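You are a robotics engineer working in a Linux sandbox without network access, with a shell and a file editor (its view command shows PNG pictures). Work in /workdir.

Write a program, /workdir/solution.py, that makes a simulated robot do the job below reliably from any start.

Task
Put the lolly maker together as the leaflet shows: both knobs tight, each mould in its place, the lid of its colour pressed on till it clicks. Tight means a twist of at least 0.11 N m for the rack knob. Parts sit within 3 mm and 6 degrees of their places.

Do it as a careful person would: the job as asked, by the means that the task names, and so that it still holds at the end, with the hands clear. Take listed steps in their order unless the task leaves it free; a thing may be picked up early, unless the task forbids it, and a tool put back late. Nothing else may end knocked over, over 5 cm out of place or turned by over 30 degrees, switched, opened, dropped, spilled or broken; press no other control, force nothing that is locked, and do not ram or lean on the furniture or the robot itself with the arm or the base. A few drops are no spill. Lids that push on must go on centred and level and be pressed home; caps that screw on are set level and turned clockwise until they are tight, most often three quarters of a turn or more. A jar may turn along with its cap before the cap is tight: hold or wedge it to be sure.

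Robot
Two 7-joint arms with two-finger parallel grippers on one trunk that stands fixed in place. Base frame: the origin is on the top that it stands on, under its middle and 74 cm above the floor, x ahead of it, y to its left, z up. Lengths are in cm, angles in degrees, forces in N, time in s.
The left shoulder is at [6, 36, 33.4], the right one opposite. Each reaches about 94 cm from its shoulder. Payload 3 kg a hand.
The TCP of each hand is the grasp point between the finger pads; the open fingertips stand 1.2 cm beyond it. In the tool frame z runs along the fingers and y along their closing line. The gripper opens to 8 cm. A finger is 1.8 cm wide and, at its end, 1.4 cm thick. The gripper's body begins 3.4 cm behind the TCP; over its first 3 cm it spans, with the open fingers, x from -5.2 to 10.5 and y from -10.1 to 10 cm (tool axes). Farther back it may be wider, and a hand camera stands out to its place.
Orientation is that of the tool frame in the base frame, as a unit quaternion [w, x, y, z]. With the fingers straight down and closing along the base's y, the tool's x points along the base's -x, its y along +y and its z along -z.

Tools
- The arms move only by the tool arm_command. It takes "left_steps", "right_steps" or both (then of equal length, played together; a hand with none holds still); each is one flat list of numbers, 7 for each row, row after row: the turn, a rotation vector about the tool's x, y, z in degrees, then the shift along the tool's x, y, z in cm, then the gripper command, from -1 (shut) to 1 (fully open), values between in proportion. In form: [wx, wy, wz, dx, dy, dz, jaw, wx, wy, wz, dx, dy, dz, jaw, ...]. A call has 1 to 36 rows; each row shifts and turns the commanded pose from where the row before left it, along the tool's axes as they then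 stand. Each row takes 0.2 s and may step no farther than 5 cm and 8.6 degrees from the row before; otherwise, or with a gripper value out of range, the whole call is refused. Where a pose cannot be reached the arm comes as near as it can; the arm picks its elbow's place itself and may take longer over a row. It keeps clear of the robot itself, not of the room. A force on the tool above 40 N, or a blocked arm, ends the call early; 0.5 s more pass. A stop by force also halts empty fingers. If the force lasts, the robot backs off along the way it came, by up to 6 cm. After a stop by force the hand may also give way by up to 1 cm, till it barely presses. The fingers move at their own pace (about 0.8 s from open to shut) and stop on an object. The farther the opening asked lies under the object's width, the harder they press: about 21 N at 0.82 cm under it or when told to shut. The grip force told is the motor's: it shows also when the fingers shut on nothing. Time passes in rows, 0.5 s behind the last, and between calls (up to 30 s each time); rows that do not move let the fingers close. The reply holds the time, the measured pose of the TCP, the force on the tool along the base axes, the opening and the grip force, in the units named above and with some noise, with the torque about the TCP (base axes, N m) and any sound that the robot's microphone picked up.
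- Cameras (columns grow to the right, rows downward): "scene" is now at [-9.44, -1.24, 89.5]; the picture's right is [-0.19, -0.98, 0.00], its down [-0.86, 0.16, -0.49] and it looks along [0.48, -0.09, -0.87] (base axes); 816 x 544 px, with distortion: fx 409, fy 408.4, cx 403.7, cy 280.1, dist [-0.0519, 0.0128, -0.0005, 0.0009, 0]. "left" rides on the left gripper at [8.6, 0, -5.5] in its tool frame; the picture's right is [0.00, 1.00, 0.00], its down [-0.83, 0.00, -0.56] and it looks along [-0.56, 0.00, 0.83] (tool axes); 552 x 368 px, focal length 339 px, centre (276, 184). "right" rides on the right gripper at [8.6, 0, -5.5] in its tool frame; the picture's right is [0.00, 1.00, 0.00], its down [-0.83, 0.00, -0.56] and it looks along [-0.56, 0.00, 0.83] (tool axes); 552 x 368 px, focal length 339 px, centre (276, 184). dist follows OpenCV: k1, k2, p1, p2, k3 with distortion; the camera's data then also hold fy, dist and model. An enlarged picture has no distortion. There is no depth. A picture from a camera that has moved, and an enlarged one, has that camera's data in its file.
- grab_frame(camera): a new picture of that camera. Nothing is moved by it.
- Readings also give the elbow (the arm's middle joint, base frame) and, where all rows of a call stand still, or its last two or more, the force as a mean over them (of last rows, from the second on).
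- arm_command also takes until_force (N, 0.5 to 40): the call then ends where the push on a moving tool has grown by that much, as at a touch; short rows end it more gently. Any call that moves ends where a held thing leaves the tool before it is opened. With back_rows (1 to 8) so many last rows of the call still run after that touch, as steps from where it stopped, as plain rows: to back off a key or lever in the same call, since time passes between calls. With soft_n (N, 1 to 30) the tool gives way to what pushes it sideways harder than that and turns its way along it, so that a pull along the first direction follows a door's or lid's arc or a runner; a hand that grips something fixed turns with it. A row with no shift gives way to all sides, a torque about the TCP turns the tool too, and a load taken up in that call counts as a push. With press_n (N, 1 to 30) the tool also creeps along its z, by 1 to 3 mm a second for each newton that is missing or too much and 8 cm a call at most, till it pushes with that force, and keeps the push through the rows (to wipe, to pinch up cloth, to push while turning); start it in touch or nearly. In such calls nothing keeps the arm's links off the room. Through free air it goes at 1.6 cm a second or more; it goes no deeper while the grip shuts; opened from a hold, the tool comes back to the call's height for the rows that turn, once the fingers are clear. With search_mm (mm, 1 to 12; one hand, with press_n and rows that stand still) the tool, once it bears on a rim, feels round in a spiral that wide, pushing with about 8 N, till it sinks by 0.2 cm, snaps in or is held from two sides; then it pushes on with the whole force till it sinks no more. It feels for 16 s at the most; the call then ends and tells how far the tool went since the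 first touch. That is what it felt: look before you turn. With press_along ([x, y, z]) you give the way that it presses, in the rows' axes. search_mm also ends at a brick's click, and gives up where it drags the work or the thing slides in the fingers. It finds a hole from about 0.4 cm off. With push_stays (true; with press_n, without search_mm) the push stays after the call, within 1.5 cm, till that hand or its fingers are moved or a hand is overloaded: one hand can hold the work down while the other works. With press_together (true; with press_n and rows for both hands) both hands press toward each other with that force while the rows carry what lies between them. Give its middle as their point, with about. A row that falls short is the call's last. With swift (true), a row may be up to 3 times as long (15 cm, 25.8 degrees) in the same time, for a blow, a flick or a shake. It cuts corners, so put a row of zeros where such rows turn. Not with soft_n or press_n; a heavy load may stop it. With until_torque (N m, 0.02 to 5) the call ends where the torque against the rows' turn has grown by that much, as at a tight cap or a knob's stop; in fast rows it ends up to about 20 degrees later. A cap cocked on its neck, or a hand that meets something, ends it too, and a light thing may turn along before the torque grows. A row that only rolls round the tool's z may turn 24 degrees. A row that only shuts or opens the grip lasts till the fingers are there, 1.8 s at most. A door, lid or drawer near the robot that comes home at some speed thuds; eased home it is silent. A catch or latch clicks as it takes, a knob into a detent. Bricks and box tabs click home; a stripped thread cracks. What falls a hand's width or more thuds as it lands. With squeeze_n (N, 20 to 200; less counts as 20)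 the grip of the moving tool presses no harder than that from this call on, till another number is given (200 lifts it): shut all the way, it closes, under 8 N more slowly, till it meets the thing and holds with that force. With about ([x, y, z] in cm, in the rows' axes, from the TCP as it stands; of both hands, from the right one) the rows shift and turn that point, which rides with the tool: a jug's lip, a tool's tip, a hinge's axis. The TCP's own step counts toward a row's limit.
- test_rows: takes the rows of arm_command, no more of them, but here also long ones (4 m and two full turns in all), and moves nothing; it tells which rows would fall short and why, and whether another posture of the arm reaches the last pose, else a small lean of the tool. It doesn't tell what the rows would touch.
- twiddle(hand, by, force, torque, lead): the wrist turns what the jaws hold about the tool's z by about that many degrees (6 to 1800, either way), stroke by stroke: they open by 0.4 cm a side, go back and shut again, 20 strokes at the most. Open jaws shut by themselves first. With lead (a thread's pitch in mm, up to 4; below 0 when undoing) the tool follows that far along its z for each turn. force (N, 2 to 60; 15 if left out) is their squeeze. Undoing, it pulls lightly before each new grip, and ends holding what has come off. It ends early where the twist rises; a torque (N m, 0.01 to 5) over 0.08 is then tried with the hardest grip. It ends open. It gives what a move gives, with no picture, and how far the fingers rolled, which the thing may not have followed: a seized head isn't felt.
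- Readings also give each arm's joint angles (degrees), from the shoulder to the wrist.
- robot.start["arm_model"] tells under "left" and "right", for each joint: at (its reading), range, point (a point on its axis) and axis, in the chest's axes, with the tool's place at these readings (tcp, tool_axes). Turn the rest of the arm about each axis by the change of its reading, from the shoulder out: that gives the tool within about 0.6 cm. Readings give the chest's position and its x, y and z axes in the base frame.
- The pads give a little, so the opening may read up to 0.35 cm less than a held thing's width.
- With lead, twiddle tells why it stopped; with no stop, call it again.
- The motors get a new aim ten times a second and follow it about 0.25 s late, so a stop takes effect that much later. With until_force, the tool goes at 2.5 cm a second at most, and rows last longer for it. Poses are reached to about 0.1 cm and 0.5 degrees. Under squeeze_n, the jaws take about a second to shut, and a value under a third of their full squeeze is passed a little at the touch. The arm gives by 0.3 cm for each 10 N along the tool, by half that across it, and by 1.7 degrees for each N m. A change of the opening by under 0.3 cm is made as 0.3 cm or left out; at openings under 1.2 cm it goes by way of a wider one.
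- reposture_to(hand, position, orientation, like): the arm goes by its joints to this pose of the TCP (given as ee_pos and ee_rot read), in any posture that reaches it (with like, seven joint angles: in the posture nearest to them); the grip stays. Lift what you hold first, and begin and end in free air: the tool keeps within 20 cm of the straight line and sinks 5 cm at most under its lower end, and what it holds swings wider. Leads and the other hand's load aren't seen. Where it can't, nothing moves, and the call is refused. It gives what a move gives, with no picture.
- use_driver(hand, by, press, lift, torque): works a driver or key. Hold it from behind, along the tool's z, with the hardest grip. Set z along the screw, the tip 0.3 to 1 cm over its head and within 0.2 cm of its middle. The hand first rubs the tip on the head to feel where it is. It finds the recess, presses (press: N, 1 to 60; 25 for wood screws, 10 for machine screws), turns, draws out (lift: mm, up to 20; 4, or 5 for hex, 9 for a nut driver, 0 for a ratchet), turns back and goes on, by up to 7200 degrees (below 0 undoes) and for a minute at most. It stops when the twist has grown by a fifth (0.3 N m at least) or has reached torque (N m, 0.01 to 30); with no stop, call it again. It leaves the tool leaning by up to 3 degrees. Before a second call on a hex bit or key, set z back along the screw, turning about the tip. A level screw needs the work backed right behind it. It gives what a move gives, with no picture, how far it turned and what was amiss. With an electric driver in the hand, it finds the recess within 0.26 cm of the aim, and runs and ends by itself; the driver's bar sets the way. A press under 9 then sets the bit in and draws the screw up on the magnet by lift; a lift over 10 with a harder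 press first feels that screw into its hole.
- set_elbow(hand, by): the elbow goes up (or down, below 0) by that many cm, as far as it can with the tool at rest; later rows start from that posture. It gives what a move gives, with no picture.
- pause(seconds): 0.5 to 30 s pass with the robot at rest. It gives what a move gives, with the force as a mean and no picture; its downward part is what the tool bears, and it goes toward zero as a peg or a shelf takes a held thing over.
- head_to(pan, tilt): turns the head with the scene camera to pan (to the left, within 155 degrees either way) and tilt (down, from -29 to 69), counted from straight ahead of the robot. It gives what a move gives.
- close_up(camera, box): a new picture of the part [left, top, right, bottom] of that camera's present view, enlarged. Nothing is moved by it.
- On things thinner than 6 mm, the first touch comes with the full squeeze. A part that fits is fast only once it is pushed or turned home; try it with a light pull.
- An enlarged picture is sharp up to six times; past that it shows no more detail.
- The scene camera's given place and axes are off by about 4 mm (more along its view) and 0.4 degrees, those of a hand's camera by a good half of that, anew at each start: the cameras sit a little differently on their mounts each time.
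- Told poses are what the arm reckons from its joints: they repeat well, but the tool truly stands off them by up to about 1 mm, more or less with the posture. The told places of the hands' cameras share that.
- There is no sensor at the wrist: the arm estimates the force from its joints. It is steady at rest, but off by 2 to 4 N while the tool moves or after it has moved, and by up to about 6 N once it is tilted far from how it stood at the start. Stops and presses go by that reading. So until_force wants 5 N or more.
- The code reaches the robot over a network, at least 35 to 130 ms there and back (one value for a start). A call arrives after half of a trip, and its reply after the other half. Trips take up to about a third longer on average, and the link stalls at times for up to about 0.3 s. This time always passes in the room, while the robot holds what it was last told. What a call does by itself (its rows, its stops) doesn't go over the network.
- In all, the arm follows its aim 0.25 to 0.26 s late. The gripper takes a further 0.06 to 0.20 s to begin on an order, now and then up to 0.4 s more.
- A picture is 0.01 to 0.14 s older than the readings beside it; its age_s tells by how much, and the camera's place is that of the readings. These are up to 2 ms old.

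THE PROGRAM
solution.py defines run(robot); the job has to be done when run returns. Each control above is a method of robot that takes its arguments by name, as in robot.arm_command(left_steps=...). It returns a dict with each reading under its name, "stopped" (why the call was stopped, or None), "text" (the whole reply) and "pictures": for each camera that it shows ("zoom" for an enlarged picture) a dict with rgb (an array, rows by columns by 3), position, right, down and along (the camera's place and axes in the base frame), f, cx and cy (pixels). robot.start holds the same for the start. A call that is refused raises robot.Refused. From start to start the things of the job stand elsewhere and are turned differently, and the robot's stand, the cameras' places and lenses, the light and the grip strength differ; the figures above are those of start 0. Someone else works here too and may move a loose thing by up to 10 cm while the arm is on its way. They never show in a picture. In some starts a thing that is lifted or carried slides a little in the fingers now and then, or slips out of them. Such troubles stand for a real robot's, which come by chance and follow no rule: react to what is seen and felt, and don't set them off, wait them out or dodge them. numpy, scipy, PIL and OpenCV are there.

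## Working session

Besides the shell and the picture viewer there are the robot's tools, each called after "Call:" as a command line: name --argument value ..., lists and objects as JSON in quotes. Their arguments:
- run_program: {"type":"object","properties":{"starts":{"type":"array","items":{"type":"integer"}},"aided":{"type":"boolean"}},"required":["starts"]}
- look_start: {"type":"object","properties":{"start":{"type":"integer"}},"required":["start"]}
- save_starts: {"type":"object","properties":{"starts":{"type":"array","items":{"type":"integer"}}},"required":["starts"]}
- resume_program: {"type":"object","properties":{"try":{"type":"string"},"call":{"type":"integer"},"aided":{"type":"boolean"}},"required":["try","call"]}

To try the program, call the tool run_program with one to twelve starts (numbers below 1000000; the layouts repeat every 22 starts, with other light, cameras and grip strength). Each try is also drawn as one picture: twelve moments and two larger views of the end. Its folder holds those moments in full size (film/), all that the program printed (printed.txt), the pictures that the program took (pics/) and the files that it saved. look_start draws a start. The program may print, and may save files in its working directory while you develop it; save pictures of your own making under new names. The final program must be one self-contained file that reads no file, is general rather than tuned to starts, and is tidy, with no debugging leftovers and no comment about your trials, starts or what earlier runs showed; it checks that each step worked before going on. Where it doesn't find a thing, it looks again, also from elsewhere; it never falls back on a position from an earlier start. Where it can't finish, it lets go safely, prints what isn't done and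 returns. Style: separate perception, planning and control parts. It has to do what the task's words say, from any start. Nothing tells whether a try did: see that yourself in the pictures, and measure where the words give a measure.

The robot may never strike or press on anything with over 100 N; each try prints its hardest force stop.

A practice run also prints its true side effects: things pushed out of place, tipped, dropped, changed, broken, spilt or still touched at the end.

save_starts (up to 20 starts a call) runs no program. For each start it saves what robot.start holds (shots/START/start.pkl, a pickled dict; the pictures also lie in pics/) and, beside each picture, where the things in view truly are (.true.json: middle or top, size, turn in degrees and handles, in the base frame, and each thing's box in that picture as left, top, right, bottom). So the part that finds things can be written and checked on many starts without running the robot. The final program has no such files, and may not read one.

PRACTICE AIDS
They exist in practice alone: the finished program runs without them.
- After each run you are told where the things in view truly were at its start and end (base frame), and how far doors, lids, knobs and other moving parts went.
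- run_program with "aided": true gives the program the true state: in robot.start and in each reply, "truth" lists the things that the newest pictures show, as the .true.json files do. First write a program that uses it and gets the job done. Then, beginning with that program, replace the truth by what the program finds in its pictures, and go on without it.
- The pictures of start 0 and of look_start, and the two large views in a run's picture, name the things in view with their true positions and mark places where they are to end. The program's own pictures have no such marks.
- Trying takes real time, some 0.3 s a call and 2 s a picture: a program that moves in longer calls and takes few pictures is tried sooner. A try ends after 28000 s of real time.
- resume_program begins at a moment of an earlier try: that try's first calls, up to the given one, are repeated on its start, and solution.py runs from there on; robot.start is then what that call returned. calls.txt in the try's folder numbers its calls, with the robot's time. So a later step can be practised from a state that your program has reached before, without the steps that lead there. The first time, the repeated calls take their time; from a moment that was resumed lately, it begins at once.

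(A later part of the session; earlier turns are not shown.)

```bash
cd /workdir && cat src/40_scout.py src/35_eyes.py
```

```text
# ======================================================================
# The job: looking round
# ======================================================================

class Scout:
    """Moves the cameras about and keeps the world up to date."""

    def __init__(self, eyes, motion):
        self.eyes, self.motion, self.arms, self.world = eyes, motion, motion.arms, motion.world
        self.plan = None

    def look_from(self, hand, poses, costs, at=None, width=None):
        """A view from the easiest of the tool poses, as a list that is empty if none can be reached."""
        self.motion.park(other_hand(hand))
        for _, q in self.motion.choices(hand, poses, costs)[:8:3]:
            try:
                self.motion.go(hand, q)
            except Trouble as trouble:
                print(f"Looking from elsewhere: {trouble}.")
                continue
            self.arms.rest(hand)
            return [self.eyes.look(hand, at, width)]
        return []

    def handiest(self, point, distance):
        def cost(hand):
            choices = self.motion.choices(hand, *viewpoints(point, distance, [], solids_of(self.world.standing)))
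            return (choices[0][0] if choices else 99) + 200 * (hand in self.world.held)
        return min(HANDS, key=cost)

    def look_round(self, point, distance, count, earlier=(), hand=None):
        """Views of a point from different sides."""
        hand, views = hand or self.handiest(point, distance), []
        for _ in range(count):
            poses, costs = viewpoints(point, distance, [*earlier, *views], solids_of(self.world.standing))
            views += self.look_from(hand, poses, costs)
        return views

    def look_over(self, spots, distance, count, earlier=()):
        spots = [spot + 2.5 * Z for spot in spots]
        order = sorted(((self.handiest(spot, distance), spot) for spot in spots),
                       key=lambda entry: (entry[0], entry[1][1]))
        return [view for hand, spot in order
                for view in self.look_round(spot, distance, count, views_of(spot, earlier), hand)]

    def overview(self):
        for hand in HANDS:
            self.motion.park(hand)
        return self.eyes.look("scene")

    def get_bearings(self):
        """Finds the table, the leaflet and the stand, calibrates the cameras and reads the leaflet."""
        world = self.world
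        _TAG[0] = "wide"  #DEV
        views = [self.overview()]
        world.table = Table(views[0])
        guess = find_large("leaflet", views, world.table)
        if guess:
            views += self.look_round((guess.thing.pose @ LEAFLET_FACE)((0, LEAFLET_SIZE[1] / 2, 0)), 50, 2)
        for spacing in (None, 30):
            if spacing:
                views += self.look_over(world.table.grid(spacing, 8), 52, 1)
            leaflet = find_large("leaflet", views, world.table)
            stand = leaflet and find_large("stand", views, world.table, [leaflet.thing])
            if stand and stand.good and leaflet.support > 0.35:
                break
        if not stand:
            raise Trouble("the leaflet or the stand is not to be found")
        log("leaflet", leaflet.thing.pose.p, leaflet.thing.pose.yaw, leaflet.support, "stand", stand.thing.pose.p, stand.thing.pose.yaw, stand.support)  #DEV
        world.leaflet, world.stand, world.ceiling = leaflet.thing, stand.thing, CLUTTER_TOP
        world.keep_out = [*world.table.beyond(world.leaflet.pose.R[:, 1]), LEAFLET_GUARD.moved(world.leaflet.pose)]
        _TAG[0] = "cal"  #DEV
        views = self.calibrate("left") + self.calibrate("right")
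        self.calibrate_scene()
        _TAG[0] = "leaflet"  #DEV
        self.find_front(views)
        self.read_leaflet()

    def calibrate(self, hand):
        """Learns how a hand's camera sits on its mount, from views of the stand on several sides."""
        world, camera = self.world, self.eyes.cameras[hand]
        for _ in range(3):
            middle, yaw = world.stand.pose.p, world.stand.pose.yaw
            views = []
            for heading, elevation, distance, aside in ((45, 56, 28, 9), (45, 56, 28, -9), (110, 50, 28, 0),
                                                        (200, 80, 36, 0), (290, 54, 27, 0)):
                target = middle + aside * direction(yaw + 135)
                poses = [viewing(target, yaw + heading + more, elevation, distance + farther)
                         for more in (0, -20, 20) for farther in (0, 4, 8)]
                views += self.look_from(hand, poses, np.arange(len(poses)) * 0.7, middle, 36)
            found = fit(world.stand, views, (3, 3, 0.05, 0.05, 0.05, 40), (1.2, 0.8, 0.5, 0.3, 0.2, 0.12, 0.1),
                        learn=camera)
            log("calibrated", hand, len(views), found.thing.pose.p, found.thing.pose.yaw, found.support, camera.mount.p, rotvec(camera.mount.R))  #DEV
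            if found.support > 0.8 and len(views) > 3:
                self.put_stand(found.thing.pose)
                camera.slack = 0.07
                return views
            camera.mount = Pose()
            self.find_stand([self.overview()])
        return views

    def calibrate_scene(self):
        self.overview()
        view, stand = self.eyes.look("scene", self.world.stand.centre, 40), self.world.stand
        found = fit(stand, [view], (0.03,) * 6, (2.6, 1.8, 1.2, 0.8, 0.5, 0.3, 0.2), learn=view.camera)
        log("scene", view.camera.mount.p, rotvec(view.camera.mount.R), found.support)  #DEV
        if found.good:
            view.camera.slack = 0.25
        else:
            view.camera.mount = Pose()

    def put_stand(self, pose):
        """Notes where the stand is; its front is taken to face much as before."""
        before = self.world.stand.pose.yaw
        self.world.stand = self.world.stand.at(flat_pose(*pose.p[:2], 0, before + (pose.yaw - before + 90) % 180 - 90))

    def fit_stand(self, views):
        world = self.world
        held = [world.in_hand(hand, self.arms.pose(hand)) for hand in world.held]
        found = fit(world.stand, views, (0.6, 0.6, 0.02, 0.01, 0.01, 3), around=world.loose + held,
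                    attached=world.mounted)
        log("  stand", found.thing.pose.p - world.stand.pose.p, found.thing.pose.yaw - world.stand.pose.yaw, "sup", found.support, found.seen)  #DEV
        return found

    def check_stand(self, view):
        """Corrects the stand's place from a hand's view; if that is blocked, the scene camera tells if it has moved."""
        stand, found = self.world.stand, self.fit_stand([view])
        if found.seen > 0.1:
            moved = found.support < min(0.1 + found.seen, 0.4)
            if not moved:
                self.put_stand(found.thing.pose)
        else:
            found = self.fit_stand([self.eyes.look("scene", stand.centre, 40)])
            moved = found.seen > 0.2 and (found.support < 0.3 or norm(found.thing.centre - stand.centre) > 0.6)
        if moved:
            raise Trouble("the stand is not where it was")

    def find_stand(self, views):
        """Finds the stand, wherever it has got to."""
        world = self.world
        found = self.fit_stand(views_of(world.stand.centre, views))
        if found.support < 0.5:
            kind, height = ("rack", POST_TOP) if world.has_rack else ("stand", 0.0)
            found = find_large(kind, views, world.table, [world.leaflet], (height,))
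        if found:
            self.put_stand(found.thing.pose)

    def find_front(self, views):
        """Turns the stand's frame so that its front, the side with the blue stripe, faces along -y."""
        world = self.world
        side = stripe_side(world.stand, views)
        for hand, heading in itertools.product(HANDS, (90, 270)):
            if side:
                break
            middle, yaw = world.stand.pose.p, world.stand.pose.yaw
            poses = [viewing(middle, yaw + heading, 38, distance) for distance in (28, 34, 40)]
            views += self.look_from(hand, poses, (0, 1, 2), middle, 28)
            side = stripe_side(world.stand, views)
        if not side:
            side = -np.sign(world.leaflet.pose.R[:, 1] @ world.stand.pose.R[:, 1])
            print("The stand's stripe does not show; its front is taken to face the way the leaflet does.")
        if side > 0:
            world.stand = world.stand.at(world.stand.pose @ flat_pose(0, 0, 0, 180))

    def read_leaflet(self):
        world = self.world
        left, right, bottom, top = PLAN_PANEL
        for hand, distance in itertools.product(HANDS[::-1], (36, 46)):
            panel = (world.leaflet.pose @ LEAFLET_FACE)(((left + right) / 2, (bottom + top) / 2, 0))
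            ways = [(aside, elevation) for aside in (0, -25, 25) for elevation in (45, 55, 65)]
            poses = [viewing(panel, world.leaflet.pose.yaw + 90 + aside, elevation, distance)
                     for aside, elevation in ways]
            for view in self.look_from(hand, poses, np.arange(len(ways)) * 0.2):
                found = fit(world.leaflet, [view], (1, 1, 0.02, 0.01, 0.01, 2), (1.2, 0.8, 0.5, 0.3))
                self.plan = read_plan(self.eyes.look(hand, panel, 24), found.thing)
                log("plan", self.plan, found.support, found.thing.pose.p, found.thing.pose.yaw)  #DEV
                if self.plan:
                    return
        raise Trouble("the leaflet cannot be read")

    def missing(self):
        """How many of the job's things are not accounted for."""
        wanted = {("rack", None): 1, ("knob", None): len(STUDS)}
        wanted.update({(kind, colour): self.plan.count(colour) for kind in ("mould", "lid") for colour in COLOURS})
        return sum(max(number - self.world.count(*key), 0) for key, number in wanted.items())

    def lacks_knob_on_rack(self):
        """Whether a knob is missing that might be on the rack, where its colour does not give it away."""
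        return self.world.has_rack and self.world.count("knob") < len(STUDS)

    def survey(self, doubtful=(), thorough=False):
        """Looks at the doubtful places and wherever something new shows; if thorough, all over the table too."""
        world = self.world
        _TAG[0] = "survey"  #DEV
        views = [view for point in doubtful for view in self.look_round(point, 24, 2)]
        wide = self.overview()
        places = coloured_places(wide, world.table, world.others())
        extent = np.vstack([places, world.stand.centre, *(thing.centre for thing in world.loose)])
        scene = self.eyes.look("scene", (extent.min(0) + extent.max(0)) / 2, 1.1 * norm(np.ptp(extent, axis=0)) + 20)
        views = [scene] + views + self.look_over(spots_covering(places, 12), 32, 2, views)
        self.take_stock(views)
        for sweep in (False, True, False)[:3 if thorough else 1]:
            if self.missing():
                if sweep:
                    spots = spots_covering(unseen_places(views, world.table, world.standing), 13)
                else:
                    places = np.vstack([coloured_places(view, world.table, world.others()) for view in views])
                    spots = spots_covering(places, 9)[:4] + [world.stand.centre] * self.lacks_knob_on_rack()
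                log("missing", self.missing(), "sweep", sweep, np.array(spots))  #DEV
                views += self.look_over(spots, 38 if sweep else 26, 1 if sweep else 2, views)
                self.take_stock(views)

    def take_stock(self, views):
        """Renews the world from views of the table."""
        world = self.world
        self.find_stand(views)
        self.find_fixtures(views)
        world.mounted = [thing for thing in world.mounted if not is_gone(world.on_stand(thing), views, world.standing)]
        racks = [thing for thing in world.loose if thing.kind == "rack"]
        remembered = [thing for thing in world.loose
                      if thing not in racks and not (thing.kind == "knob" and world.is_on_stand(thing))]
        world.loose = []
        if not world.count("rack"):
            world.loose += find_rack(views, world.table, world.leaflet) or racks
        world.loose += find_parts(views, world.table, world.others(), remembered)
        for knob in knobs_on_rack(world.stand, views) if self.lacks_knob_on_rack() else ():
            if all(norm(knob.centre - other.centre) > 2 for other in world.others() if other.kind == "knob"):
                world.loose.append(knob)
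        for t in world.fixtures + world.loose: log("  stock", t, t.centre, "tilt", t.pose.tilt, "head", heading_of(t.pose.axis) if t.pose.tilt > 10 else t.pose.yaw)  #DEV
        log("mounted", len(world.mounted), "loose", len(world.loose))  #DEV

    def find_fixtures(self, views):
        """Finds the lids' holders on their tray, and the other tray; what the views show badly stays as it was."""
        world, fixtures = self.world, []
        for k, kind in enumerate(("holders", "tray")):
            found = find_large(kind, views, world.table, [world.leaflet, *fixtures])
            before = world.fixtures[2 * k:2 * k + 1]
            if found and not (before and (not found.good or norm(found.thing.centre - before[0].centre) < 1.5)):
                before = [found.thing]
            for thing in before:
                fixtures += [thing, *(other.at(thing.pose) for other in ATTACHED.get(kind, ()))]
        world.fixtures = fixtures

    def confirm(self, thing, hand, strict):
        """Looks at a loose thing from the hand that is about to take it, and returns it as it is now known."""
        world = self.world
        _TAG[0] = "confirm"  #DEV
        view = self.eyes.look(hand, thing.centre, 34 if thing.kind == "rack" else 18)
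        around = world.others(thing)
        alone = fit(thing, [view], (0.5, 0.5, 0.5, 5, 5, 5), around=around)
        shift = norm(np.cross(alone.thing.centre - thing.centre, unit(thing.centre - view.pose.p)))
        log("  confirm", thing, thing.centre, "shift", shift, "sup", alone.support, alone.seen, "share", explained(thing, [view], [evidence(view, thing.colour)])[1])  #DEV
        if is_gone(alone.thing, [view]) or (strict and alone.seen > 0.25 and (shift > 0.6 or alone.support < 0.45)):
            raise Trouble(f"the {thing} is not where it was")
        found = refine(thing, [view, *thing.views], around, (0.5, 0.5, 0.5, 8, 8, 8))
        log("     joint", found.thing.centre, "tilt", found.thing.pose.tilt, "sup", found.support)  #DEV
        if found.support < 0.3:
            return thing
        world.loose[world.loose.index(thing)] = found.thing
        return found.thing

    def check_held(self, hand, views):
        """Corrects how the thing lies in the hand."""
        world, tool = self.world, self.arms.pose(hand)
        thing = world.in_hand(hand, tool)
        found = find_held(thing, tool, views, world.others())
        log("  held", tool.local(found.thing.centre) - tool.local(thing.centre), rotvec(tool.R.T @ found.thing.pose.R @ thing.pose.R.T @ tool.R), "sup", found.support, found.seen, "gap", self.arms.gap(hand))  #DEV
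        if found.support > 0.4:
            world.held[hand] = thing.at(tool.inverse() @ found.thing.pose)

    def check_seated(self, thing, hand):
        """Looks at a thing of the stand from a hand above it, and returns how high over its place it is."""
        world = self.world
        _TAG[0] = "seated"  #DEV
        view = self.eyes.look(hand)
        self.check_stand(view)
        expected = world.on_stand(thing)
        around = world.loose + [world.stand] + [world.on_stand(other) for other in world.mounted if other is not thing]
        freedom = (0.3, 0.3, 1, 3, 3, 3) if thing.kind == "rack" else UPRIGHT_ON_STAND
        found = best_fit(fit(expected.at(expected.pose.shifted(height * Z)), [view], freedom, around=around)
                         for height in ((0, THREAD_START) if thing.kind == "knob" else (0,)))
        log("  seated", thing, found.thing.centre - expected.centre, "tilt", found.thing.pose.tilt, "sup", found.support, found.seen)  #DEV
        if is_gone(found.thing, [view]) or (found.seen > 0.2 and found.support < 0.3) or found.thing.pose.tilt > 3:
            raise Trouble(f"the {thing} does not sit in its place")
        return found.thing.centre[2] - expected.centre[2]

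    def is_lifted(self, mould, hand):
        """Whether a mould has come up with the lid that the hand has lifted."""
        _TAG[0] = "lifted"  #DEV
        lid = self.world.in_hand(hand, self.arms.pose(hand))
        return not shows_mouth(self.world.on_stand(mould), lid, self.eyes.look(hand))


class Eyes:
    """Takes the pictures."""

    def __init__(self, arms):
        self.arms = arms
        self.cameras = {name: Camera(name, 0.6 if name == "scene" else 0.25) for name in ("scene", *HANDS)}

    def look(self, name, at=None, width=None):
        """A view from a camera; with at and width, enlarged to show that many cm round that point."""
        robot = self.arms.robot
        if at is None:
            picture = robot.grab_frame(camera=name)["pictures"][name]
        else:
            picture = robot.close_up(camera=name, box=self._box(name, at, width))["pictures"]["zoom"]
        view = View(picture, self.cameras[name])
        mask = self._robot_outline(name)
        view.mask_robot(*mask)
        _keep(view, picture, name, ([(b.pose.p, b.pose.R, b.half) for b in mask[0]], *mask[1:]))  #DEV
        return view

    def _box(self, name, at, width):
        lens = self.arms.robot.start["pictures"][name]
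        eye = self.arms.pose(name) @ CAMERA_IN_TOOL if name in HANDS else told_pose(lens)
        size, point = vec(*lens["rgb"].shape[1::-1]), eye.local(at)
        scale = lens["f"] / max(point[2], 1.0)
        half = size / 2 * np.clip(scale * width / size[0], 1 / 6, 1)
        middle = np.clip(vec(lens["cx"], lens["cy"]) + scale * point[:2], half, size - half)
        return [*map(float, middle - half), *map(float, middle + half)]

    def _robot_outline(self, name):
        """The boxes and balls that cover what a camera may see of the robot."""
        arms, boxes = self.arms, []
        centres, radii = [MAST[1].pose((0, 0, z)) for z in range(0, 80, 4)], [4.5] * 20
        for hand, chain in arms.chains.items():
            shown = chain.link < (4 if hand == name else 7)
            boxes += hand_boxes(arms.pose(hand), arms.gap(hand), body=hand != name)
            centres += list(chain.balls(arms.joints(hand))[0, shown])
            radii += list(chain.radii[shown] + 1.2 * (hand != name))
        return boxes, centres, radii
```

```bash
cd /workdir && sed -n 1,330p src/12_search.py
```

```text
# ======================================================================
# Perception: finding the things
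# ======================================================================

PART_COLOURS = (*COLOURS, "blue")


class Table:
    """The table's outline: the rectangle round the green that the scene camera sees."""

    def __init__(self, view):
        green = cv2.morphologyEx((view.map("table") > 0.6) * view.open, cv2.MORPH_OPEN, np.ones((5, 5), np.uint8))
        _, labels, stats, _ = cv2.connectedComponentsWithStats(green)
        areas = stats[:, cv2.CC_STAT_AREA] * (np.arange(len(stats)) > 0)
        rows, columns = np.nonzero(areas[labels] > 0.1 * areas.max())
        if not len(rows):
            raise Trouble("the table does not show")
        points = view.on_level(np.column_stack([columns, rows]), 0)[:, :2]
        self.corners = cv2.convexHull(cv2.boxPoints(cv2.minAreaRect(points.astype(np.float32))))[:, 0].astype(float)
        edges = np.roll(self.corners, -1, 0) - self.corners
        self.normals = unit(np.stack([edges[:, 1], -edges[:, 0]], 1))

    def room(self, points):
        """How far inside the outline each point lies."""
        return ((self.corners * self.normals).sum(1) - np.asarray(points)[..., :2] @ self.normals.T).min(-1)

    def beyond(self, way):
        """Boxes to keep out of past the edge that faces this way: low furniture may adjoin, with tall things on it."""
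        k = (self.normals @ way[:2]).argmax()
        edge = flat_pose(*self.corners[k], 0, heading_of(self.normals[k]))
        return [box_between((past, -150, 0), (past + 40, 150, height)).moved(edge)
                for past, height in ((2, 19), (9, 40))]

    def grid(self, spacing, margin):
        ticks = [np.arange(low, high, spacing) for low, high in zip(self.corners.min(0), self.corners.max(0))]
        points = lattice(*ticks, [0.0])
        return points[self.room(points) > margin]


def coloured_places(view, table, known):
    """The places on the table where the view shows a part's colour that no known thing accounts for."""
    coloured = (sum(view.map(colour) for colour in PART_COLOURS) > 0.6) * unaccounted(view, known)
    rows, columns = np.nonzero(cv2.erode(coloured, np.ones((3, 3), np.uint8)))
    points = view.on_level(np.column_stack([columns, rows]), 3.0)
    points = np.unique(np.rint(points[(table.room(points) > -1) & (points[:, 0] > 0)] / 3), axis=0) * 3
    return points * (1, 1, 0)


def unseen_places(views, table, standing):
    """The free places on the table of which none of the views gives a near look."""
    places = table.grid(5, 1) + Z
    places = places[(distance_to(solids_of(standing), places + Z) > 0.5) & (places[:, 0] > 0)]
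    for view in views:
        if len(places):
            near = np.array([view.scale(place) > 7 for place in places]) & view.shows(view.project(places))
            places = places[~near | hidden_by(solids_of(standing), places, view.pose.p)]
    return places * (1, 1, 0)


def spots_covering(points, radius):
    """A few spots such that every point is within the radius of one."""
    spots = []
    while len(points):
        near = norm(points[:, None] - points) < radius
        best = near[near.sum(1).argmax()]
        spots.append(points[best].mean(0))
        points = points[~best]
    return spots


def unaccounted(view, known):
    return view.open * (1 - cv2.dilate(view.silhouette(solids_of(known)), np.ones((5, 5), np.uint8)))


def evidence(view, material, known=()):
    """Per pixel, the evidence for and against a material; what may merely hide it counts as neither."""
    covers = {*PART_COLOURS, "wood" if material in PART_COLOURS else material} - {material}
    found = view.map(material)
    if material in COLOURS:    # glints leave gaps in the colour
        found = cv2.morphologyEx(found, cv2.MORPH_CLOSE, np.ones((7, 7), np.uint8))
    against = np.clip(1 - found - 0.85 * sum(view.map(name) for name in covers), 0, 1)
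    return np.dstack([found, against]) * unaccounted(view, known)[..., None]


class Area:
    """A grid of cells over part of the table, on which the views' evidence is added up."""

    def __init__(self, corners, cell):
        self.low, self.cell = np.min(corners, 0)[:2], cell
        self.size = tuple(int(n) + 1 for n in np.ptp(corners, axis=0)[:2] / cell)

    def votes(self, views, images, z):
        total = 0
        for view, image in zip(views, images):
            lens = np.array([[view.f, 0, view.middle[0] - 0.5], [0, view.f, view.middle[1] - 0.5], [0, 0, 1]])
            plane = np.transpose([self.cell * X, self.cell * Y, vec(*self.low, z) - view.pose.p])
            total = total + cv2.warpPerspective(image, lens @ view.pose.R.T @ plane, self.size,
                                                flags=cv2.INTER_LINEAR | cv2.WARP_INVERSE_MAP)
        return total[..., 0], total[..., 1]

    def place(self, row, column):
        return self.low + self.cell * np.stack([column, row], -1)


def level_template(boxes, z, holes=(), band=99.0):
    """Points at one height inside the boxes (no deeper than band), and points just outside them."""
    points = lattice(*[np.arange(-16.1, 16.1, 0.5)] * 2, [z])
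    gap = distance_to([Box(Pose(box.pose.p * (1, 1, 0)), (*box.half[:2], 99)) for box in boxes], points)
    gap = np.max([gap, -band - gap, *(BORE - norm(points[:, :2] - hole) for hole in holes)], 0)
    return points[gap < -0.1], points[(gap > 0.3) & (gap < 1.3)]


def leaflet_template():
    def grid(xs, ys):
        return np.array([(x, y, 0.0) for x in xs for y in ys])
    across, beside, heights = range(-20, 21, 2), (-23.5, -22.5, 22.5, 23.5), (3, 12, 21, 28.5)
    return (np.vstack([LEAFLET_FACE(grid(across, heights)), grid(across, (1, 9, 17.5))]),
            np.vstack([LEAFLET_FACE(grid(across, [31.5])), LEAFLET_FACE(grid(beside, heights)),
                       grid(across, (-1.5, 20.5)), grid(beside, (1, 9, 17.5))]))


# For each large thing: its material, its template, and the angle after which it looks the same.
RIM = level_template(SOLIDS["tray"], TRAY_TOP, band=TRAY_RIM)
TEMPLATES = {"stand": ("white", level_template(SOLIDS["stand"][:1], PLATE_TOP), 180),
             "rack": ("blue", level_template(SOLIDS["rack"][:2], RACK_THICK, SEATS), 180),
             "tray": ("wood", RIM, 180),
             "holders": ("wood", [np.vstack(p) for p in zip(RIM, level_template(SOLIDS["holders"], HOLDER_TOP))], 360),
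             "leaflet": ("grey", leaflet_template(), 360)}
ATTACHED = {"holders": [Thing("tray", "wood", HOME)]}


def views_of(point, views, most=6):
    """The views that show a point best."""
    showing = [view for view in views if view.shows(view.project(point[None]))[0]]
    return sorted(showing, key=lambda view: -view.scale(point))[:most]


def find_large(kind, views, table, known=(), heights=(0.0,)):
    """The best fit of a large thing, from the places where its template matches best; or None."""
    material, (inside, outside), period = TEMPLATES[kind]
    area = Area(table.corners, 1.0 if kind == "leaflet" else 0.5)
    images = [evidence(view, material, known) for view in views]
    points = np.vstack([inside, outside])
    weights = np.repeat([0.5 / len(inside), -0.5 / len(outside)], [len(inside), len(outside)])
    half = int(norm(points[:, :2]).max() / area.cell) + 1
    places = area.place(*np.indices(area.size[::-1]))
    on_table, peaks = table.room(places) > 0, []
    for height in heights:
        levels = {z: area.votes(views, images, z + height) for z in np.unique(points[:, 2])}
        for yaw in np.arange(0, period, 3):
            cells = np.rint(points @ turn(Z, yaw).T / area.cell).astype(int) + half
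            score = 0
            for z, (yes, no) in levels.items():
                kernel, here = np.zeros((2 * half + 1,) * 2, np.float32), points[:, 2] == z
                np.add.at(kernel, (cells[here, 1], cells[here, 0]), weights[here])
                score = score + cv2.filter2D((yes - no) / (yes + no + 0.5), -1, kernel, borderType=cv2.BORDER_CONSTANT)
            peak = np.unravel_index((score * on_table).argmax(), score.shape)
            peaks.append((score[peak], flat_pose(*places[peak], height, yaw)))
    fits, least = [], max(0.2, 0.7 * max(score for score, _ in peaks))
    while peaks and len(fits) < 4:
        score, pose = max(peaks, key=lambda peak: peak[0])
        if score < least:
            break
        peaks = [(s, p) for s, p in peaks if norm(p.p - pose.p) > 5 or abs((p.yaw - pose.yaw + 45) % period - 45) > 15]
        found = fit(Thing(kind, material, pose), views_of(pose.p, views), LEVEL if kind == "rack" else RESTING,
                    (1.2, 0.8, 0.5, 0.3, 0.2), known, ATTACHED.get(kind, ()))
        fits.append((score + found.support, found))
        log("  large", kind, pose.p, pose.yaw, score, "->", found.thing.pose.p, found.thing.pose.yaw, found.support, found.seen)  #DEV
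    return max(fits, key=lambda entry: entry[0])[1] if fits else None


def rings(*radii_and_heights):
    return np.vstack([circle(radius, z, 6 if radius else 1) for radius, z in radii_and_heights])


# For each small part: points inside it, points just outside it, and the tilts at which to look for it.
PROBES = {"mould": (rings((0.9, 0.5), (1.1, 3.3), (1.3, 6.1)),
                    rings((2.3, 1.0), (2.6, 5.6), (0, -1.0), (0, 7.6)), (0, 25, 55, 78, 90, 180)),
          "lid": (rings((1.6, 0.2), *((0, z) for z in (3, 2.2, 1.4, 0.2, -1, -1.8, -2.6, -3.4, -4.2))),
                  rings((2.0, 2.6), (1.8, -3.0), (3.0, 0.2), (0, 4.6), (0, -6.0)),
                  (0, 15, 45, 70, 85, 100, 115, 130, 155)),
          "knob": (rings((0.9, 0.45), (0.9, 1.15)), rings((2.1, 0.75), (0, -0.9), (0, 2.4)), (0, 30, 60, 90))}


def guesses(kind, volume, area, anchors, count):
    """The poses of a part that agree best with the voted volume, all different."""
    inside, outside, tilts = PROBES[kind]
    points = np.vstack([inside, outside]) - (0, 0, MIDDLE[kind] * (kind != "lid"))
    weights = np.repeat([1 / len(inside), -0.35 / len(outside)], [len(inside), len(outside)])
    axes = np.array([direction(heading, tilt) for tilt in tilts
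                     for heading in range(0, 360, 20 if tilt % 180 else 360)])
    offsets = np.rint([points @ swing(Z, axis).T / area.cell for axis in axes]).astype(int)[..., ::-1]
    pad = np.abs(offsets).max()
    padded = np.pad(volume, pad, constant_values=-1)
    strides = np.array(padded.strides) // padded.itemsize
    starts = (anchors + pad) @ strides
    scores = np.array([padded.ravel()[starts[:, None] + offset @ strides] @ weights for offset in offsets])
    places = np.column_stack([area.place(anchors[:, 1], anchors[:, 2]), (anchors[:, 0] + 0.5) * area.cell])
    found = []
    for _ in range(count):
        a, k = np.unravel_index(scores.argmax(), scores.shape)
        if scores[a, k] < 0.2:
            break
        found.append(axis_pose(places[k] - axes[a] * MIDDLE[kind] * (kind != "lid"), axes[a]))
        scores[np.ix_(angle_between(axes, axes[a]) < 40, norm(places - places[k]) < 2.2)] = -9
    return found


def is_possible(part, others):
    """Whether a part could be there: above the table, and inside nothing but a hole made for it."""
    inside = PROBES[part.kind][0]
    lowest = {"lid": 0.0, "mould": 5.0}.get(part.kind, -9) if part.pose.tilt < 25 else -9
    return (part.pose(inside)[:, 2].min() > -0.2
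            and distance_to(solids_of(others), part.pose(inside[inside[:, 2] > lowest])).min() > -0.3)


def hole_marks(view, points):
    """How clearly the view shows a knob's hole, a small dark spot in blue, at each of the points (0 to 1)."""
    uv = view.project(points)
    ring = uv[:, None] + circle(0.6 * view.scale(points.mean(0)), 0, 8)[:, :2]
    contrast = view.read("bright", ring).min(1) - view.read("bright", uv[None])[0]
    return np.clip(contrast, 0, 1) * view.read("blue", ring).min(1) * view.shows(uv)


def by_its_hole(found, views, around):
    """A knob's outline says little about its axis; if its hole shows somewhere else, it is fitted afresh from there."""
    knob, middle = found.thing, MIDDLE["knob"]
    axes = np.array([direction(heading, tilt) for tilt in range(5, 120, 10)
                     for heading in np.arange(0, 360, 10 / np.sin(np.radians(tilt)))])
    marks = sum(hole_marks(view, knob.centre + middle * axes) * (axes @ unit(view.pose.p - knob.centre) > 0.3)
                for view in views)
    axis = unit((marks > 0.8 * marks.max()) @ axes)
    if marks.max() < max(0.9, 0.4 * len(views)) or abs(axis @ knob.pose.axis) > np.cos(np.radians(25)):
        return found
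    afresh = fit(knob.at(axis_pose(knob.centre - middle * axis, axis)), views, around=around)
    return afresh if afresh.support > found.support - 0.15 else found


def knobs_on_rack(stand, views):
    """The knobs on the mounted rack, blue on blue: on a stud one shows by its outline, elsewhere by its hole."""
    def near(point):
        return [view for view in views_of(point, views) if view.scale(point) > 8]

    def knob_at(x, y, z):
        return Thing("knob", "blue", stand.pose @ Pose((x, y, z)))

    def on_stud(x, y):
        starts = [knob_at(x, y, RACK_TOP + height) for height in (0, THREAD_START)]
        return best_fit(fit(knob, near(knob.centre), UPRIGHT_ON_STAND, around=around) for knob in starts)

    around = [stand, Thing("rack", "blue", stand.pose @ Pose((0, 0, POST_TOP)))]
    fits = [on_stud(*at) for at in STUDS]
    knobs = [found.thing for found in fits if found.good and found.thing.pose.p[2] > RACK_TOP + KNOB_LOWEST]
    places = lattice(*(np.arange(-half, half, 0.12) for half in SOLIDS["rack"][0].half[:2]), [RACK_TOP])
    tops = stand.pose(places + KNOB_HEIGHT * Z)
    marks = sum((hole_marks(view, tops) for view in near(stand.centre)), np.zeros(len(places)))
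    return knobs + [knob_at(*places[marks.argmax()])] * int(marks.max() > 1.4)


def refine(part, views, around, freedom=FREE):
    """Fits a part; it is taken to stand on end, on the table or a tray, if that fits about as well.

    Which way round a knob is shows only from the side; otherwise it is upright unless known not to be.
    """
    found, is_knob = fit(part, views, freedom, around=around), part.kind == "knob"
    up = -1 if is_knob and part.pose.tilt > 170 else 1
    if is_knob and found.support:
        found = by_its_hole(found, views, around)
        rise = up * found.thing.pose.axis[2]
        if rise < 0.6:
            other = fit(turned_over(found.thing), views, freedom, around=around)
            found = other if rise < -0.6 or other.support > found.support else found
    part = found.thing
    if angle_between(part.pose.axis, up * Z) < (25 if is_knob else 10):
        middle = MIDDLE.get(part.kind, 0)
        height = middle + TRAY_TOP * (part.centre[2] > middle + TRAY_TOP / 2)
        rests = abs(height - part.centre[2]) < 0.5
        rot = turn(Z, part.pose.yaw) @ turn(X, 90 - 90 * up)
        standing = part.at(Pose((*part.centre[:2], (height if rests else part.centre[2]) - up * middle), rot))
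        standing = fit(standing, views, RESTING if rests else LEVEL, (0.5, 0.3, 0.2, 0.12), around)
        if standing.support > found.support - 0.06:
            found = standing
    return Fit(replace(found.thing, views=tuple(views[:3])), found.support, found.seen)


def find_rack(views, table, leaflet):
    """The loose rack, which lies level or else leans on something, as a list that is empty if it does not show."""
    found = find_large("rack", views, table, [leaflet], (0.0, 1.8, POST_TOP))
    if not found:
        return []
    rack, near, freedom = found.thing, views_of(found.thing.centre, views), (1, 1, 1, 5, 5, 5)
    found = refine(rack, near, (), freedom)
    if found.support < 0.75:
        starts = [Pose((*rack.centre[:2], height), turn(direction(heading), tilt) @ rack.pose.R)
                  for heading in range(0, 360, 45) for tilt, height in ((12, 2), (20, 4), (32, 4))]
        leaning = best_fit(fit(rack.at(pose), near, FREE, (1.5, 1.2, 0.8, 0.5, 0.3)) for pose in starts)
        found = best_fit([found, refine(leaning.thing, near, (), freedom)])
    log("  rack", found.thing.centre, found.thing.pose.tilt, found.support)  #DEV
    return [found.thing]


def explained(part, views, images):
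    """How much fresh colour (square cm, summed over the views) the part accounts for, and what share of it that is."""
    gain = size = 0.0
    for view, image in zip(views, images):
        if view.shows(view.project(part.centre[None]))[0]:
            yes, no = image[view.silhouette(part.solids) > 0].sum(0) / max(view.scale(part.centre), 9) ** 2
            gain, size = gain + yes - 1.5 * no, size + yes + no + min(view.scale(part.centre) / 9, 1) ** 2
    return gain, gain / max(size, 1e-6)


def is_gone(thing, views, around=()):
    """Whether the views show clearly that a thing is not where it was, nor just behind the leaflet."""
    images = []
    for view in views:
        image = evidence(view, thing.colour, [other for other in around if other.kind == "leaflet"])
        kernel = np.ones((2 * int(view.camera.slack * view.scale(thing.centre)) + 3,) * 2, np.uint8)
        images.append(np.dstack([cv2.dilate(image[..., 0], kernel), cv2.erode(image[..., 1], kernel)]))
    return explained(thing, views, images)[1] < -0.25


def propose(colour, views, images, area, table):
    """Guesses at the parts of one colour, a few for each lump in the voted volume."""
    yes, no = np.swapaxes([area.votes(views, images, z) for z in np.arange(0.25, 11, 0.5)], 0, 1)
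    volume = np.maximum((yes - 2.5 * no) / (yes + no + 0.7), -1)
    solid = (volume > 0.2) & (yes > 1.2) & (table.room(area.place(*np.indices(yes.shape[1:]))) > -3)
    labels, count = ndimage.label(solid, np.ones((3, 3, 3)))
    weights = ndimage.sum(yes, labels, range(1, count + 1))
```

```bash
cd /workdir && grep "stock green mould\|confirm green" runs/040_start209/log.txt | cut -c1-120; cat _v.py; cat off.py; python _v.py runs/040_start209 980 1040 12
```

```text
[207]   stock green mould [44.32, -15.13, 3.3] tilt 0.0 head -29.08
[207]   stock green mould [18.39, -38.73, 1.37] tilt 87.09 head -121.94
[923]   confirm green mould [44.32, -15.13, 3.3] shift 0.04 sup 1.0 1.0 share 0.54
[983]   confirm green mould [18.39, -38.73, 1.37] shift 0.01 sup 1.0 1.0 share 0.91
[1009]   stock green mould [18.57, -38.64, 1.06] tilt 80.78 head -121.45
[1036]   stock green mould [18.57, -38.6, 1.17] tilt 80.18 head -121.36
[1065]   stock green mould [18.55, -38.62, 1.26] tilt 80.43 head -121.57
[1098]   stock green mould [18.51, -38.63, 1.21] tilt 80.75 head -121.82
[1128]   stock green mould [18.48, -38.61, 1.17] tilt 81.07 head -122.44
[1158]   stock green mould [18.51, -38.62, 1.23] tilt 80.69 head -121.88
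[1190]   stock green mould [18.57, -38.64, 1.2] tilt 80.41 head -121.96
[1221]   stock green mould [18.54, -38.59, 1.16] tilt 80.37 head -122.32
[1250]   stock green mould [18.56, -38.62, 1.29] tilt 80.86 head -121.65
[1282]   stock green mould [18.51, -38.62, 1.22] tilt 81.37 head -121.95
from off import *
import sys
run,t0,t1=sys.argv[1],float(sys.argv[2]),float(sys.argv[3])
V=at(run,t0,t1)
print([(v.n,round(v.t),v.tag,v.camera.name if hasattr(v,'camera') else '') for v in V])
save('a.png',[pic(v) for v in V[:int(sys.argv[4]) if len(sys.argv)>4 else 6]],3,0.9)
from core import *
import pickle,glob,time
np.set_printoptions(linewidth=200,suppress=True,precision=2)
def load(run,only=None,mounts=False):
    import os
    cams={'scene':Camera('scene',.6),'left':Camera('left',.25),'right':Camera('right',.25)}; V=[]
    for n,f in enumerate(sorted(glob.glob(run+'/k/*.pkl'))):
        if only is not None and n not in only: continue
        p=pickle.load(open(f,'rb')); p['rgb']=cv2.imdecode(p['png'],1); c=cams[p['cam']]
        if mounts: c.mount=Pose(*p['mount']); c.tint=p['tint']; c.slack=.05 if norm(c.mount.p)>0 else c.slack
        v=View(p,c); m=p['mask']; v.mask_robot([Box(Pose(a,b),h) for a,b,h in m[0]] if isinstance(m[0],list) else [] if m[0] is None else hand_boxes(v.told@CAMERA_IN_TOOL.inverse(),m[0],False),*m[1:]); v.world=unpack(p.get('world')); v.tag,v.n,v.t=p['tag'],n,p['t']; V.append(v)
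    return (pickle.load(open(run+'/truth.pkl','rb')) if os.path.exists(run+'/truth.pkl') else None),V,cams
def pic(v,gain=1.3): return np.clip(v.map("rgb")*255*gain,0,255).astype(np.uint8)
def draw(view,things,gain=1.3):
    im=np.clip(view.map("rgb")*255*gain,0,255).astype(np.uint8).copy()
    for t in things:
        P,n=outline(t,view)
        for u,v in view.project(P):
            if 0<=u<im.shape[1]-1 and 0<=v<im.shape[0]-1: im[int(round(v)),int(round(u))]=(255,255,255) if t.kind not in('stand','leaflet') else (255,0,255)
    return im
def classes(v):
    m={k:v.map(k) for k in v._maps}; m["slate"]=m["grey"]*0; c=lambda k,col:m[k][...,None]*np.array(col)
    im=c('red',(255,0,0))+c('yellow',(255,255,0))+c('green',(0,255,0))+c('blue',(0,80,255))+c('wood',(120,70,30))+c('table',(30,70,60))+c('white',(200,200,200))+c('slate',(90,0,110))
    return (np.clip(im,0,255)*v.open[...,None]).astype(np.uint8)
def save(name,ims,cols=3,sc=1):
    ims=[cv2.resize(i,(int(552*sc),int(368*sc)),interpolation=cv2.INTER_AREA) for i in ims]
    while len(ims)%cols: ims.append(ims[0]*0)
    cv2.imwrite(name,np.vstack([np.hstack(ims[i:i+cols]) for i in range(0,len(ims),cols)])[...,::-1])
def at(run,t0,t1,tags=None,cam=None):
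    import os
    idx=run+'/idx.pkl'
    if not os.path.exists(idx): pickle.dump([(lambda p:(p['t'],p['tag'],p['cam']))(pickle.load(open(f,'rb'))) for f in sorted(glob.glob(run+'/k/*.pkl'))],open(idx,'wb'))
    I=pickle.load(open(idx,'rb'))
    return load(run,{n for n,(t,g,c) in enumerate(I) if t0-.51<=t<=t1+.51 and (not tags or g in tags) and (not cam or c in cam)},True)[1]
def tool_of(v): return v.told@CAMERA_IN_TOOL.inverse()

def unpack(d):
    if not d: return None
    w=World(); f=lambda e:e and Thing(e[0],e[1],Pose(e[2],e[3])); w.stand,w.leaflet=f(d['stand']),f(d['leaflet']); w.mounted,w.loose,w.fixtures=([*map(f,d[k])] for k in('mounted','loose','fixtures')); w.held={h:f(t) for h,t in d['held'].items()}
    w.tools={h:Pose(*e) for h,e in d['tools'].items()}; w.inhand=[w.in_hand(h,w.tools[h]) for h in w.held]; return w
[(76, 983, 'confirm', 'left'), (77, 1002, 'survey', 'left'), (78, 1003, 'survey', 'left'), (79, 1009, 'survey', 'scene'), (80, 1009, 'survey', 'scene'), (81, 1028, 'survey', 'left'), (82, 1030, 'survey', 'left'), (83, 1036, 'survey', 'scene'), (84, 1036, 'survey', 'scene')]
```

View /workdir/a.png

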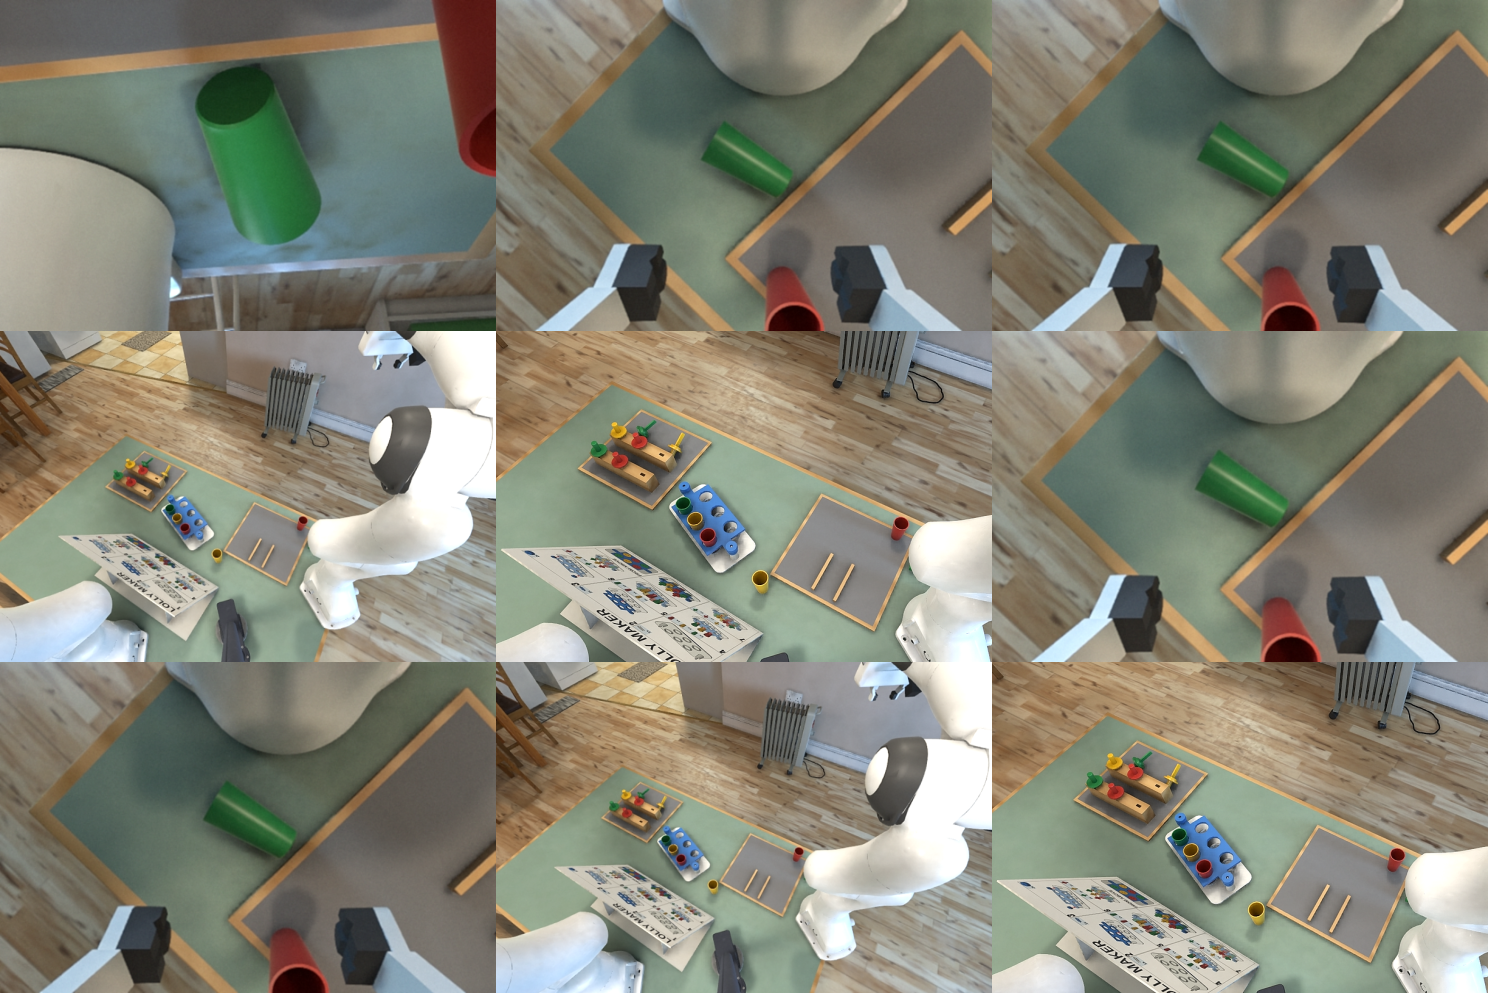

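```bash
cd /workdir && cp -r src src_ctx13 && sed -n 225,336p src/10_views.py && sed -n 330,372p src/12_search.py && cat ed.py build.py d0.py
```

```text
    rims of its dark hole and of its top count too.
    """
    def rim(radius, z, count):
        hull = Hull(view.pose.p, thing.pose(circle(radius, z, 32)))
        points, normals = hull.points(hull.along[-1] / count)
        return points, -unit(normals @ view.pose.R[:, :2])

    yield MATERIAL.get(thing.kind, thing.colour), *outline(thing, view)
    facing = unit(view.pose.p - thing.centre) @ thing.pose.axis
    if thing.kind == "knob" and view.scale(thing.centre) > 18 and abs(facing) > 0.2:
        yield "bright", *rim(KNOB_HOLE, KNOB_HEIGHT if facing > 0 else KNOB_COUNTERSINK, 32)
        yield "any", *rim(KNOB_WIDTH / 2 - 0.02, KNOB_HEIGHT if facing > 0 else KNOB_CHAMFER, 64)


def find_edges(view, material, uv, normals, reach):
    """How far along each normal the material really ends (pixels), and whether it does."""
    step = max(0.75, reach / 12)
    count = int(reach / step) + 4
    offsets = (np.arange(-count, count) + 0.5) * step
    profile = view.read(material, uv[:, None] + offsets[:, None] * normals[:, None])
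    total = np.insert(np.cumsum(profile, 1), 0, 0, axis=1)
    fall = (2 * total[:, 3:-3] - total[:, :-6] - total[:, 6:]) / 3
    fall = np.minimum(norm(fall) if material == "any" else fall, 1.5)
    places = np.arange(3 - count, count - 2) * step
    best = (fall * (1 - 0.45 * np.abs(places) / reach)).argmax(1)
    near = places[best][:, None] + np.arange(-3, 4) * 0.7
    change = norm(np.diff(view.read("rgb", uv[:, None] + near[..., None] * normals[:, None]), axis=1)) ** 3 + 1e-12
    return (change * (near[:, 1:] - 0.35)).sum(1) / change.sum(1), fall[np.arange(len(uv)), best] > 0.35


@dataclass
class Fit:
    thing: Thing
    support: float
    seen: float

    @property
    def good(self):
        return self.support > 0.6 and self.seen > 0.2

    @property
    def sureness(self):
        return self.support * min(self.seen / 0.15, 1)


def best_fit(fits):
    return max(fits, key=lambda found: found.support)


FREE, LEVEL, RESTING = (3, 3, 3, 40, 40, 40), (3, 3, 1, 0.01, 0.01, 40), (3, 3, 0.02, 0.01, 0.01, 40)
UPRIGHT_ON_STAND = (0.06, 0.06, 1, 1, 1, 1)


def fit(thing, views, freedom=FREE, reaches=(0.8, 0.5, 0.3, 0.2, 0.12), around=(), attached=(), learn=None,
        axes=np.eye(3)):
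    """Moves a model until its outline lies on the edges in the views.

    freedom is the doubt about its start (cm along, degrees about the axes). The things around
    may hide it; attached things, given in its frame, move with it. Each view may be off by its
    camera's slack; with learn, that camera's place on its mount is solved for as well.
    """
    first = thing
    askew = [learn.slack if learn else 1.0] * 3
    doubt = np.concatenate([freedom[:3], np.radians(freedom[3:]), askew, np.radians(askew),
                            np.repeat([0.03 if learn else view.camera.slack for view in views], 2)])
    frame = block_diag(axes, axes, np.eye(len(doubt) - 6))
    prior, state, support, seen = frame @ np.diag(doubt ** -2.0) @ frame.T, np.zeros(len(doubt)), 0.0, 0.0
    around = [(other.colour, other.solids) for other in around]
    for reach in reaches:
        rows, misses, scales, counts = [], [], [], np.zeros(2)
        pieces = [thing, *(other.at(thing.pose @ other.pose) for other in attached)]
        edges = [(k, view, piece, *edge) for k, view in enumerate(views)
                 for piece in pieces for edge in borders(piece, view)]
        for k, view, piece, material, points, normals in edges:
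            scale, eye = view.scale(thing.centre), view.pose
            uv = view.project(points) + state[12 + 2 * k:14 + 2 * k] * scale
            visible = view.shows(uv)
            for colour, solids in around + [(other.colour, other.solids) for other in pieces if other is not piece]:
                visible &= ~hidden_by(solids, points, eye.p, -15 if colour == material else 0.25)
            counts += visible.sum(), len(points)
            if not visible.any():
                continue
            offset, found = find_edges(view, material, uv[visible], normals[visible], max(2.5, reach * scale))
            points, normals = points[visible][found], normals[visible][found]
            q = eye.local(points)
            slope = view.f / q[:, 2:] * np.column_stack([normals, -(normals * q[:, :2]).sum(1) / q[:, 2]])
            row = np.zeros((len(q), len(state)))
            row[:, :3] = slope @ eye.R.T
            row[:, 3:6] = np.cross(points - thing.centre, row[:, :3])
            if view.camera is learn:
                row[:, 6:12] = -np.hstack([slope, np.cross(q, slope)])
            row[:, 12 + 2 * k:14 + 2 * k] = normals * scale
            rows.append(row)
            misses.append(offset[found])
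            scales.append(np.full(len(q), scale))
        if sum(map(len, rows)) < 8:
            return Fit(first, 0.0, counts[0] / max(counts[1], 1))
        rows, misses, scales = np.vstack(rows), np.concatenate(misses), np.concatenate(scales)
        step = np.zeros(len(state))
        for width in (0.6, 0.3, 0.2):
            tolerance = np.maximum(0.8, width * reach * scales)
            weight = 1 / (1 + ((misses - rows @ step) / tolerance) ** 2) ** 2 / (2 * tolerance) ** 2
            weighted = rows.T * weight
            step = np.linalg.solve(weighted @ rows + prior, weighted @ misses - prior @ state)
        state += step
        spin = turn(step[3:6], np.degrees(1))
        thing = thing.at(Pose(thing.centre + step[:3] + spin @ (thing.pose.p - thing.centre), spin @ thing.pose.R))
        if learn:
            learn.mount = learn.mount @ Pose(step[6:9], turn(step[9:12], np.degrees(1)))
        support = (np.abs(misses - rows @ step) < np.maximum(1.3, 0.085 * scales)).sum() / counts[0]
        seen = counts[0] / counts[1]
    return Fit(thing, support, seen)
    weights = ndimage.sum(yes, labels, range(1, count + 1))
    lumps = [np.argwhere(labels == k + 1) for k in np.argsort(-weights)[:8] if weights[k] > 15]
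    kinds = ("knob",) if colour == "blue" else ("mould", "lid")
    return [Thing(kind, colour, pose) for lump in lumps for kind in kinds
            for pose in guesses(kind, volume, area, lump[::len(lump) // 1500 + 1], 4)]


def find_parts(views, table, known, remembered=()):
    """The moulds, lids and knobs on the table, apart from the known things.

    Remembered parts that the views show well compete with fresh guesses; the others stay unless they are gone.
    """
    area = Area(table.corners, 0.5)
    remembered = [part for part in remembered if not is_gone(part, views, known)]
    found = [part for part in remembered
             if sum(view.scale(part.centre) > 9 for view in views_of(part.centre, views)) < 2]
    for colour in PART_COLOURS:
        own = [part for part in remembered if part.colour == colour and part not in found]
        tried, fits = [], []

        def fresh_evidence():
            same = [thing for thing in (*known, *found) if thing.colour == colour or thing.kind == "leaflet"]
            return [evidence(view, colour, same) for view in views]

        images = fresh_evidence()
        for _ in range(3):
            before = len(found)
            for guess in own + propose(colour, views, images, area, table):
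                if not any(guess.kind == old.kind and norm(guess.centre - old.centre) < 0.6
                           and angle_between(guess.pose.axis, old.pose.axis) < 10 for old in tried):
                    tried.append(guess)
                    fits.append(refine(guess, views_of(guess.centre, views, 5), [*known, *found]))
            while True:
                rated = [(*explained(f.thing, views, images), f) for f in fits
                         if f.support > 0.3 and is_possible(f.thing, [*known, *found])]
                rated = [(gain * (0.5 + f.support), f) for gain, share, f in rated
                         if gain > 5 and share > (0.15 if f.good else 0.35)]
                fits = [f for _, f in rated]
                if not rated:
                    break
                found.append(max(rated, key=lambda entry: entry[0])[1].thing)
                if _VERB[0]: _g, _f = max(rated, key=lambda entry: entry[0]); log("  part", _f.thing, _f.thing.centre, "tilt", _f.thing.pose.tilt, "gain", _g, "share", explained(_f.thing, views, images)[1], "sup", _f.support, len(tried))  #DEV
                images = fresh_evidence()
import glob
def sub(old,new,count=1):
    hits=[(f,open(f).read()) for f in sorted(glob.glob('/workdir/src/*.py'))]; hits=[(f,s) for f,s in hits if old in s]
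    n=sum(s.count(old) for f,s in hits); assert n==count or (count==0 and n),(n,old[:80])
    for f,s in hits: open(f,'w').write(s.replace(old,new))
def span(start,end,new):
    hits=[(f,open(f).read()) for f in sorted(glob.glob('/workdir/src/*.py'))]; hits=[(f,s) for f,s in hits if start in s]
    assert len(hits)==1 and hits[0][1].count(start)==1,(len(hits),start); f,s=hits[0]; a=s.index(start); b=s.index(end,a+1) if end else len(s)
    open(f,'w').write(s[:a]+new+s[b:])
#!/usr/bin/env python3
# build.py [dev-suffix-file | final]
import sys,glob,re
src=''.join(open(f).read() for f in sorted(glob.glob('/workdir/src/*.py')))
if len(sys.argv)>1 and sys.argv[1]=='final':
    src=''.join(l for l in src.splitlines(True) if '#DEV' not in l)
    open('/workdir/solution.py','w').write(src)
else:
    src=open('/workdir/devhead.py').read()+src
    src+=open('/workdir/devtail.py').read(); open('/workdir/core.py','w').write(src)
    if len(sys.argv)>1: open('/workdir/solution.py','w').write(src+open(sys.argv[1]).read())
```

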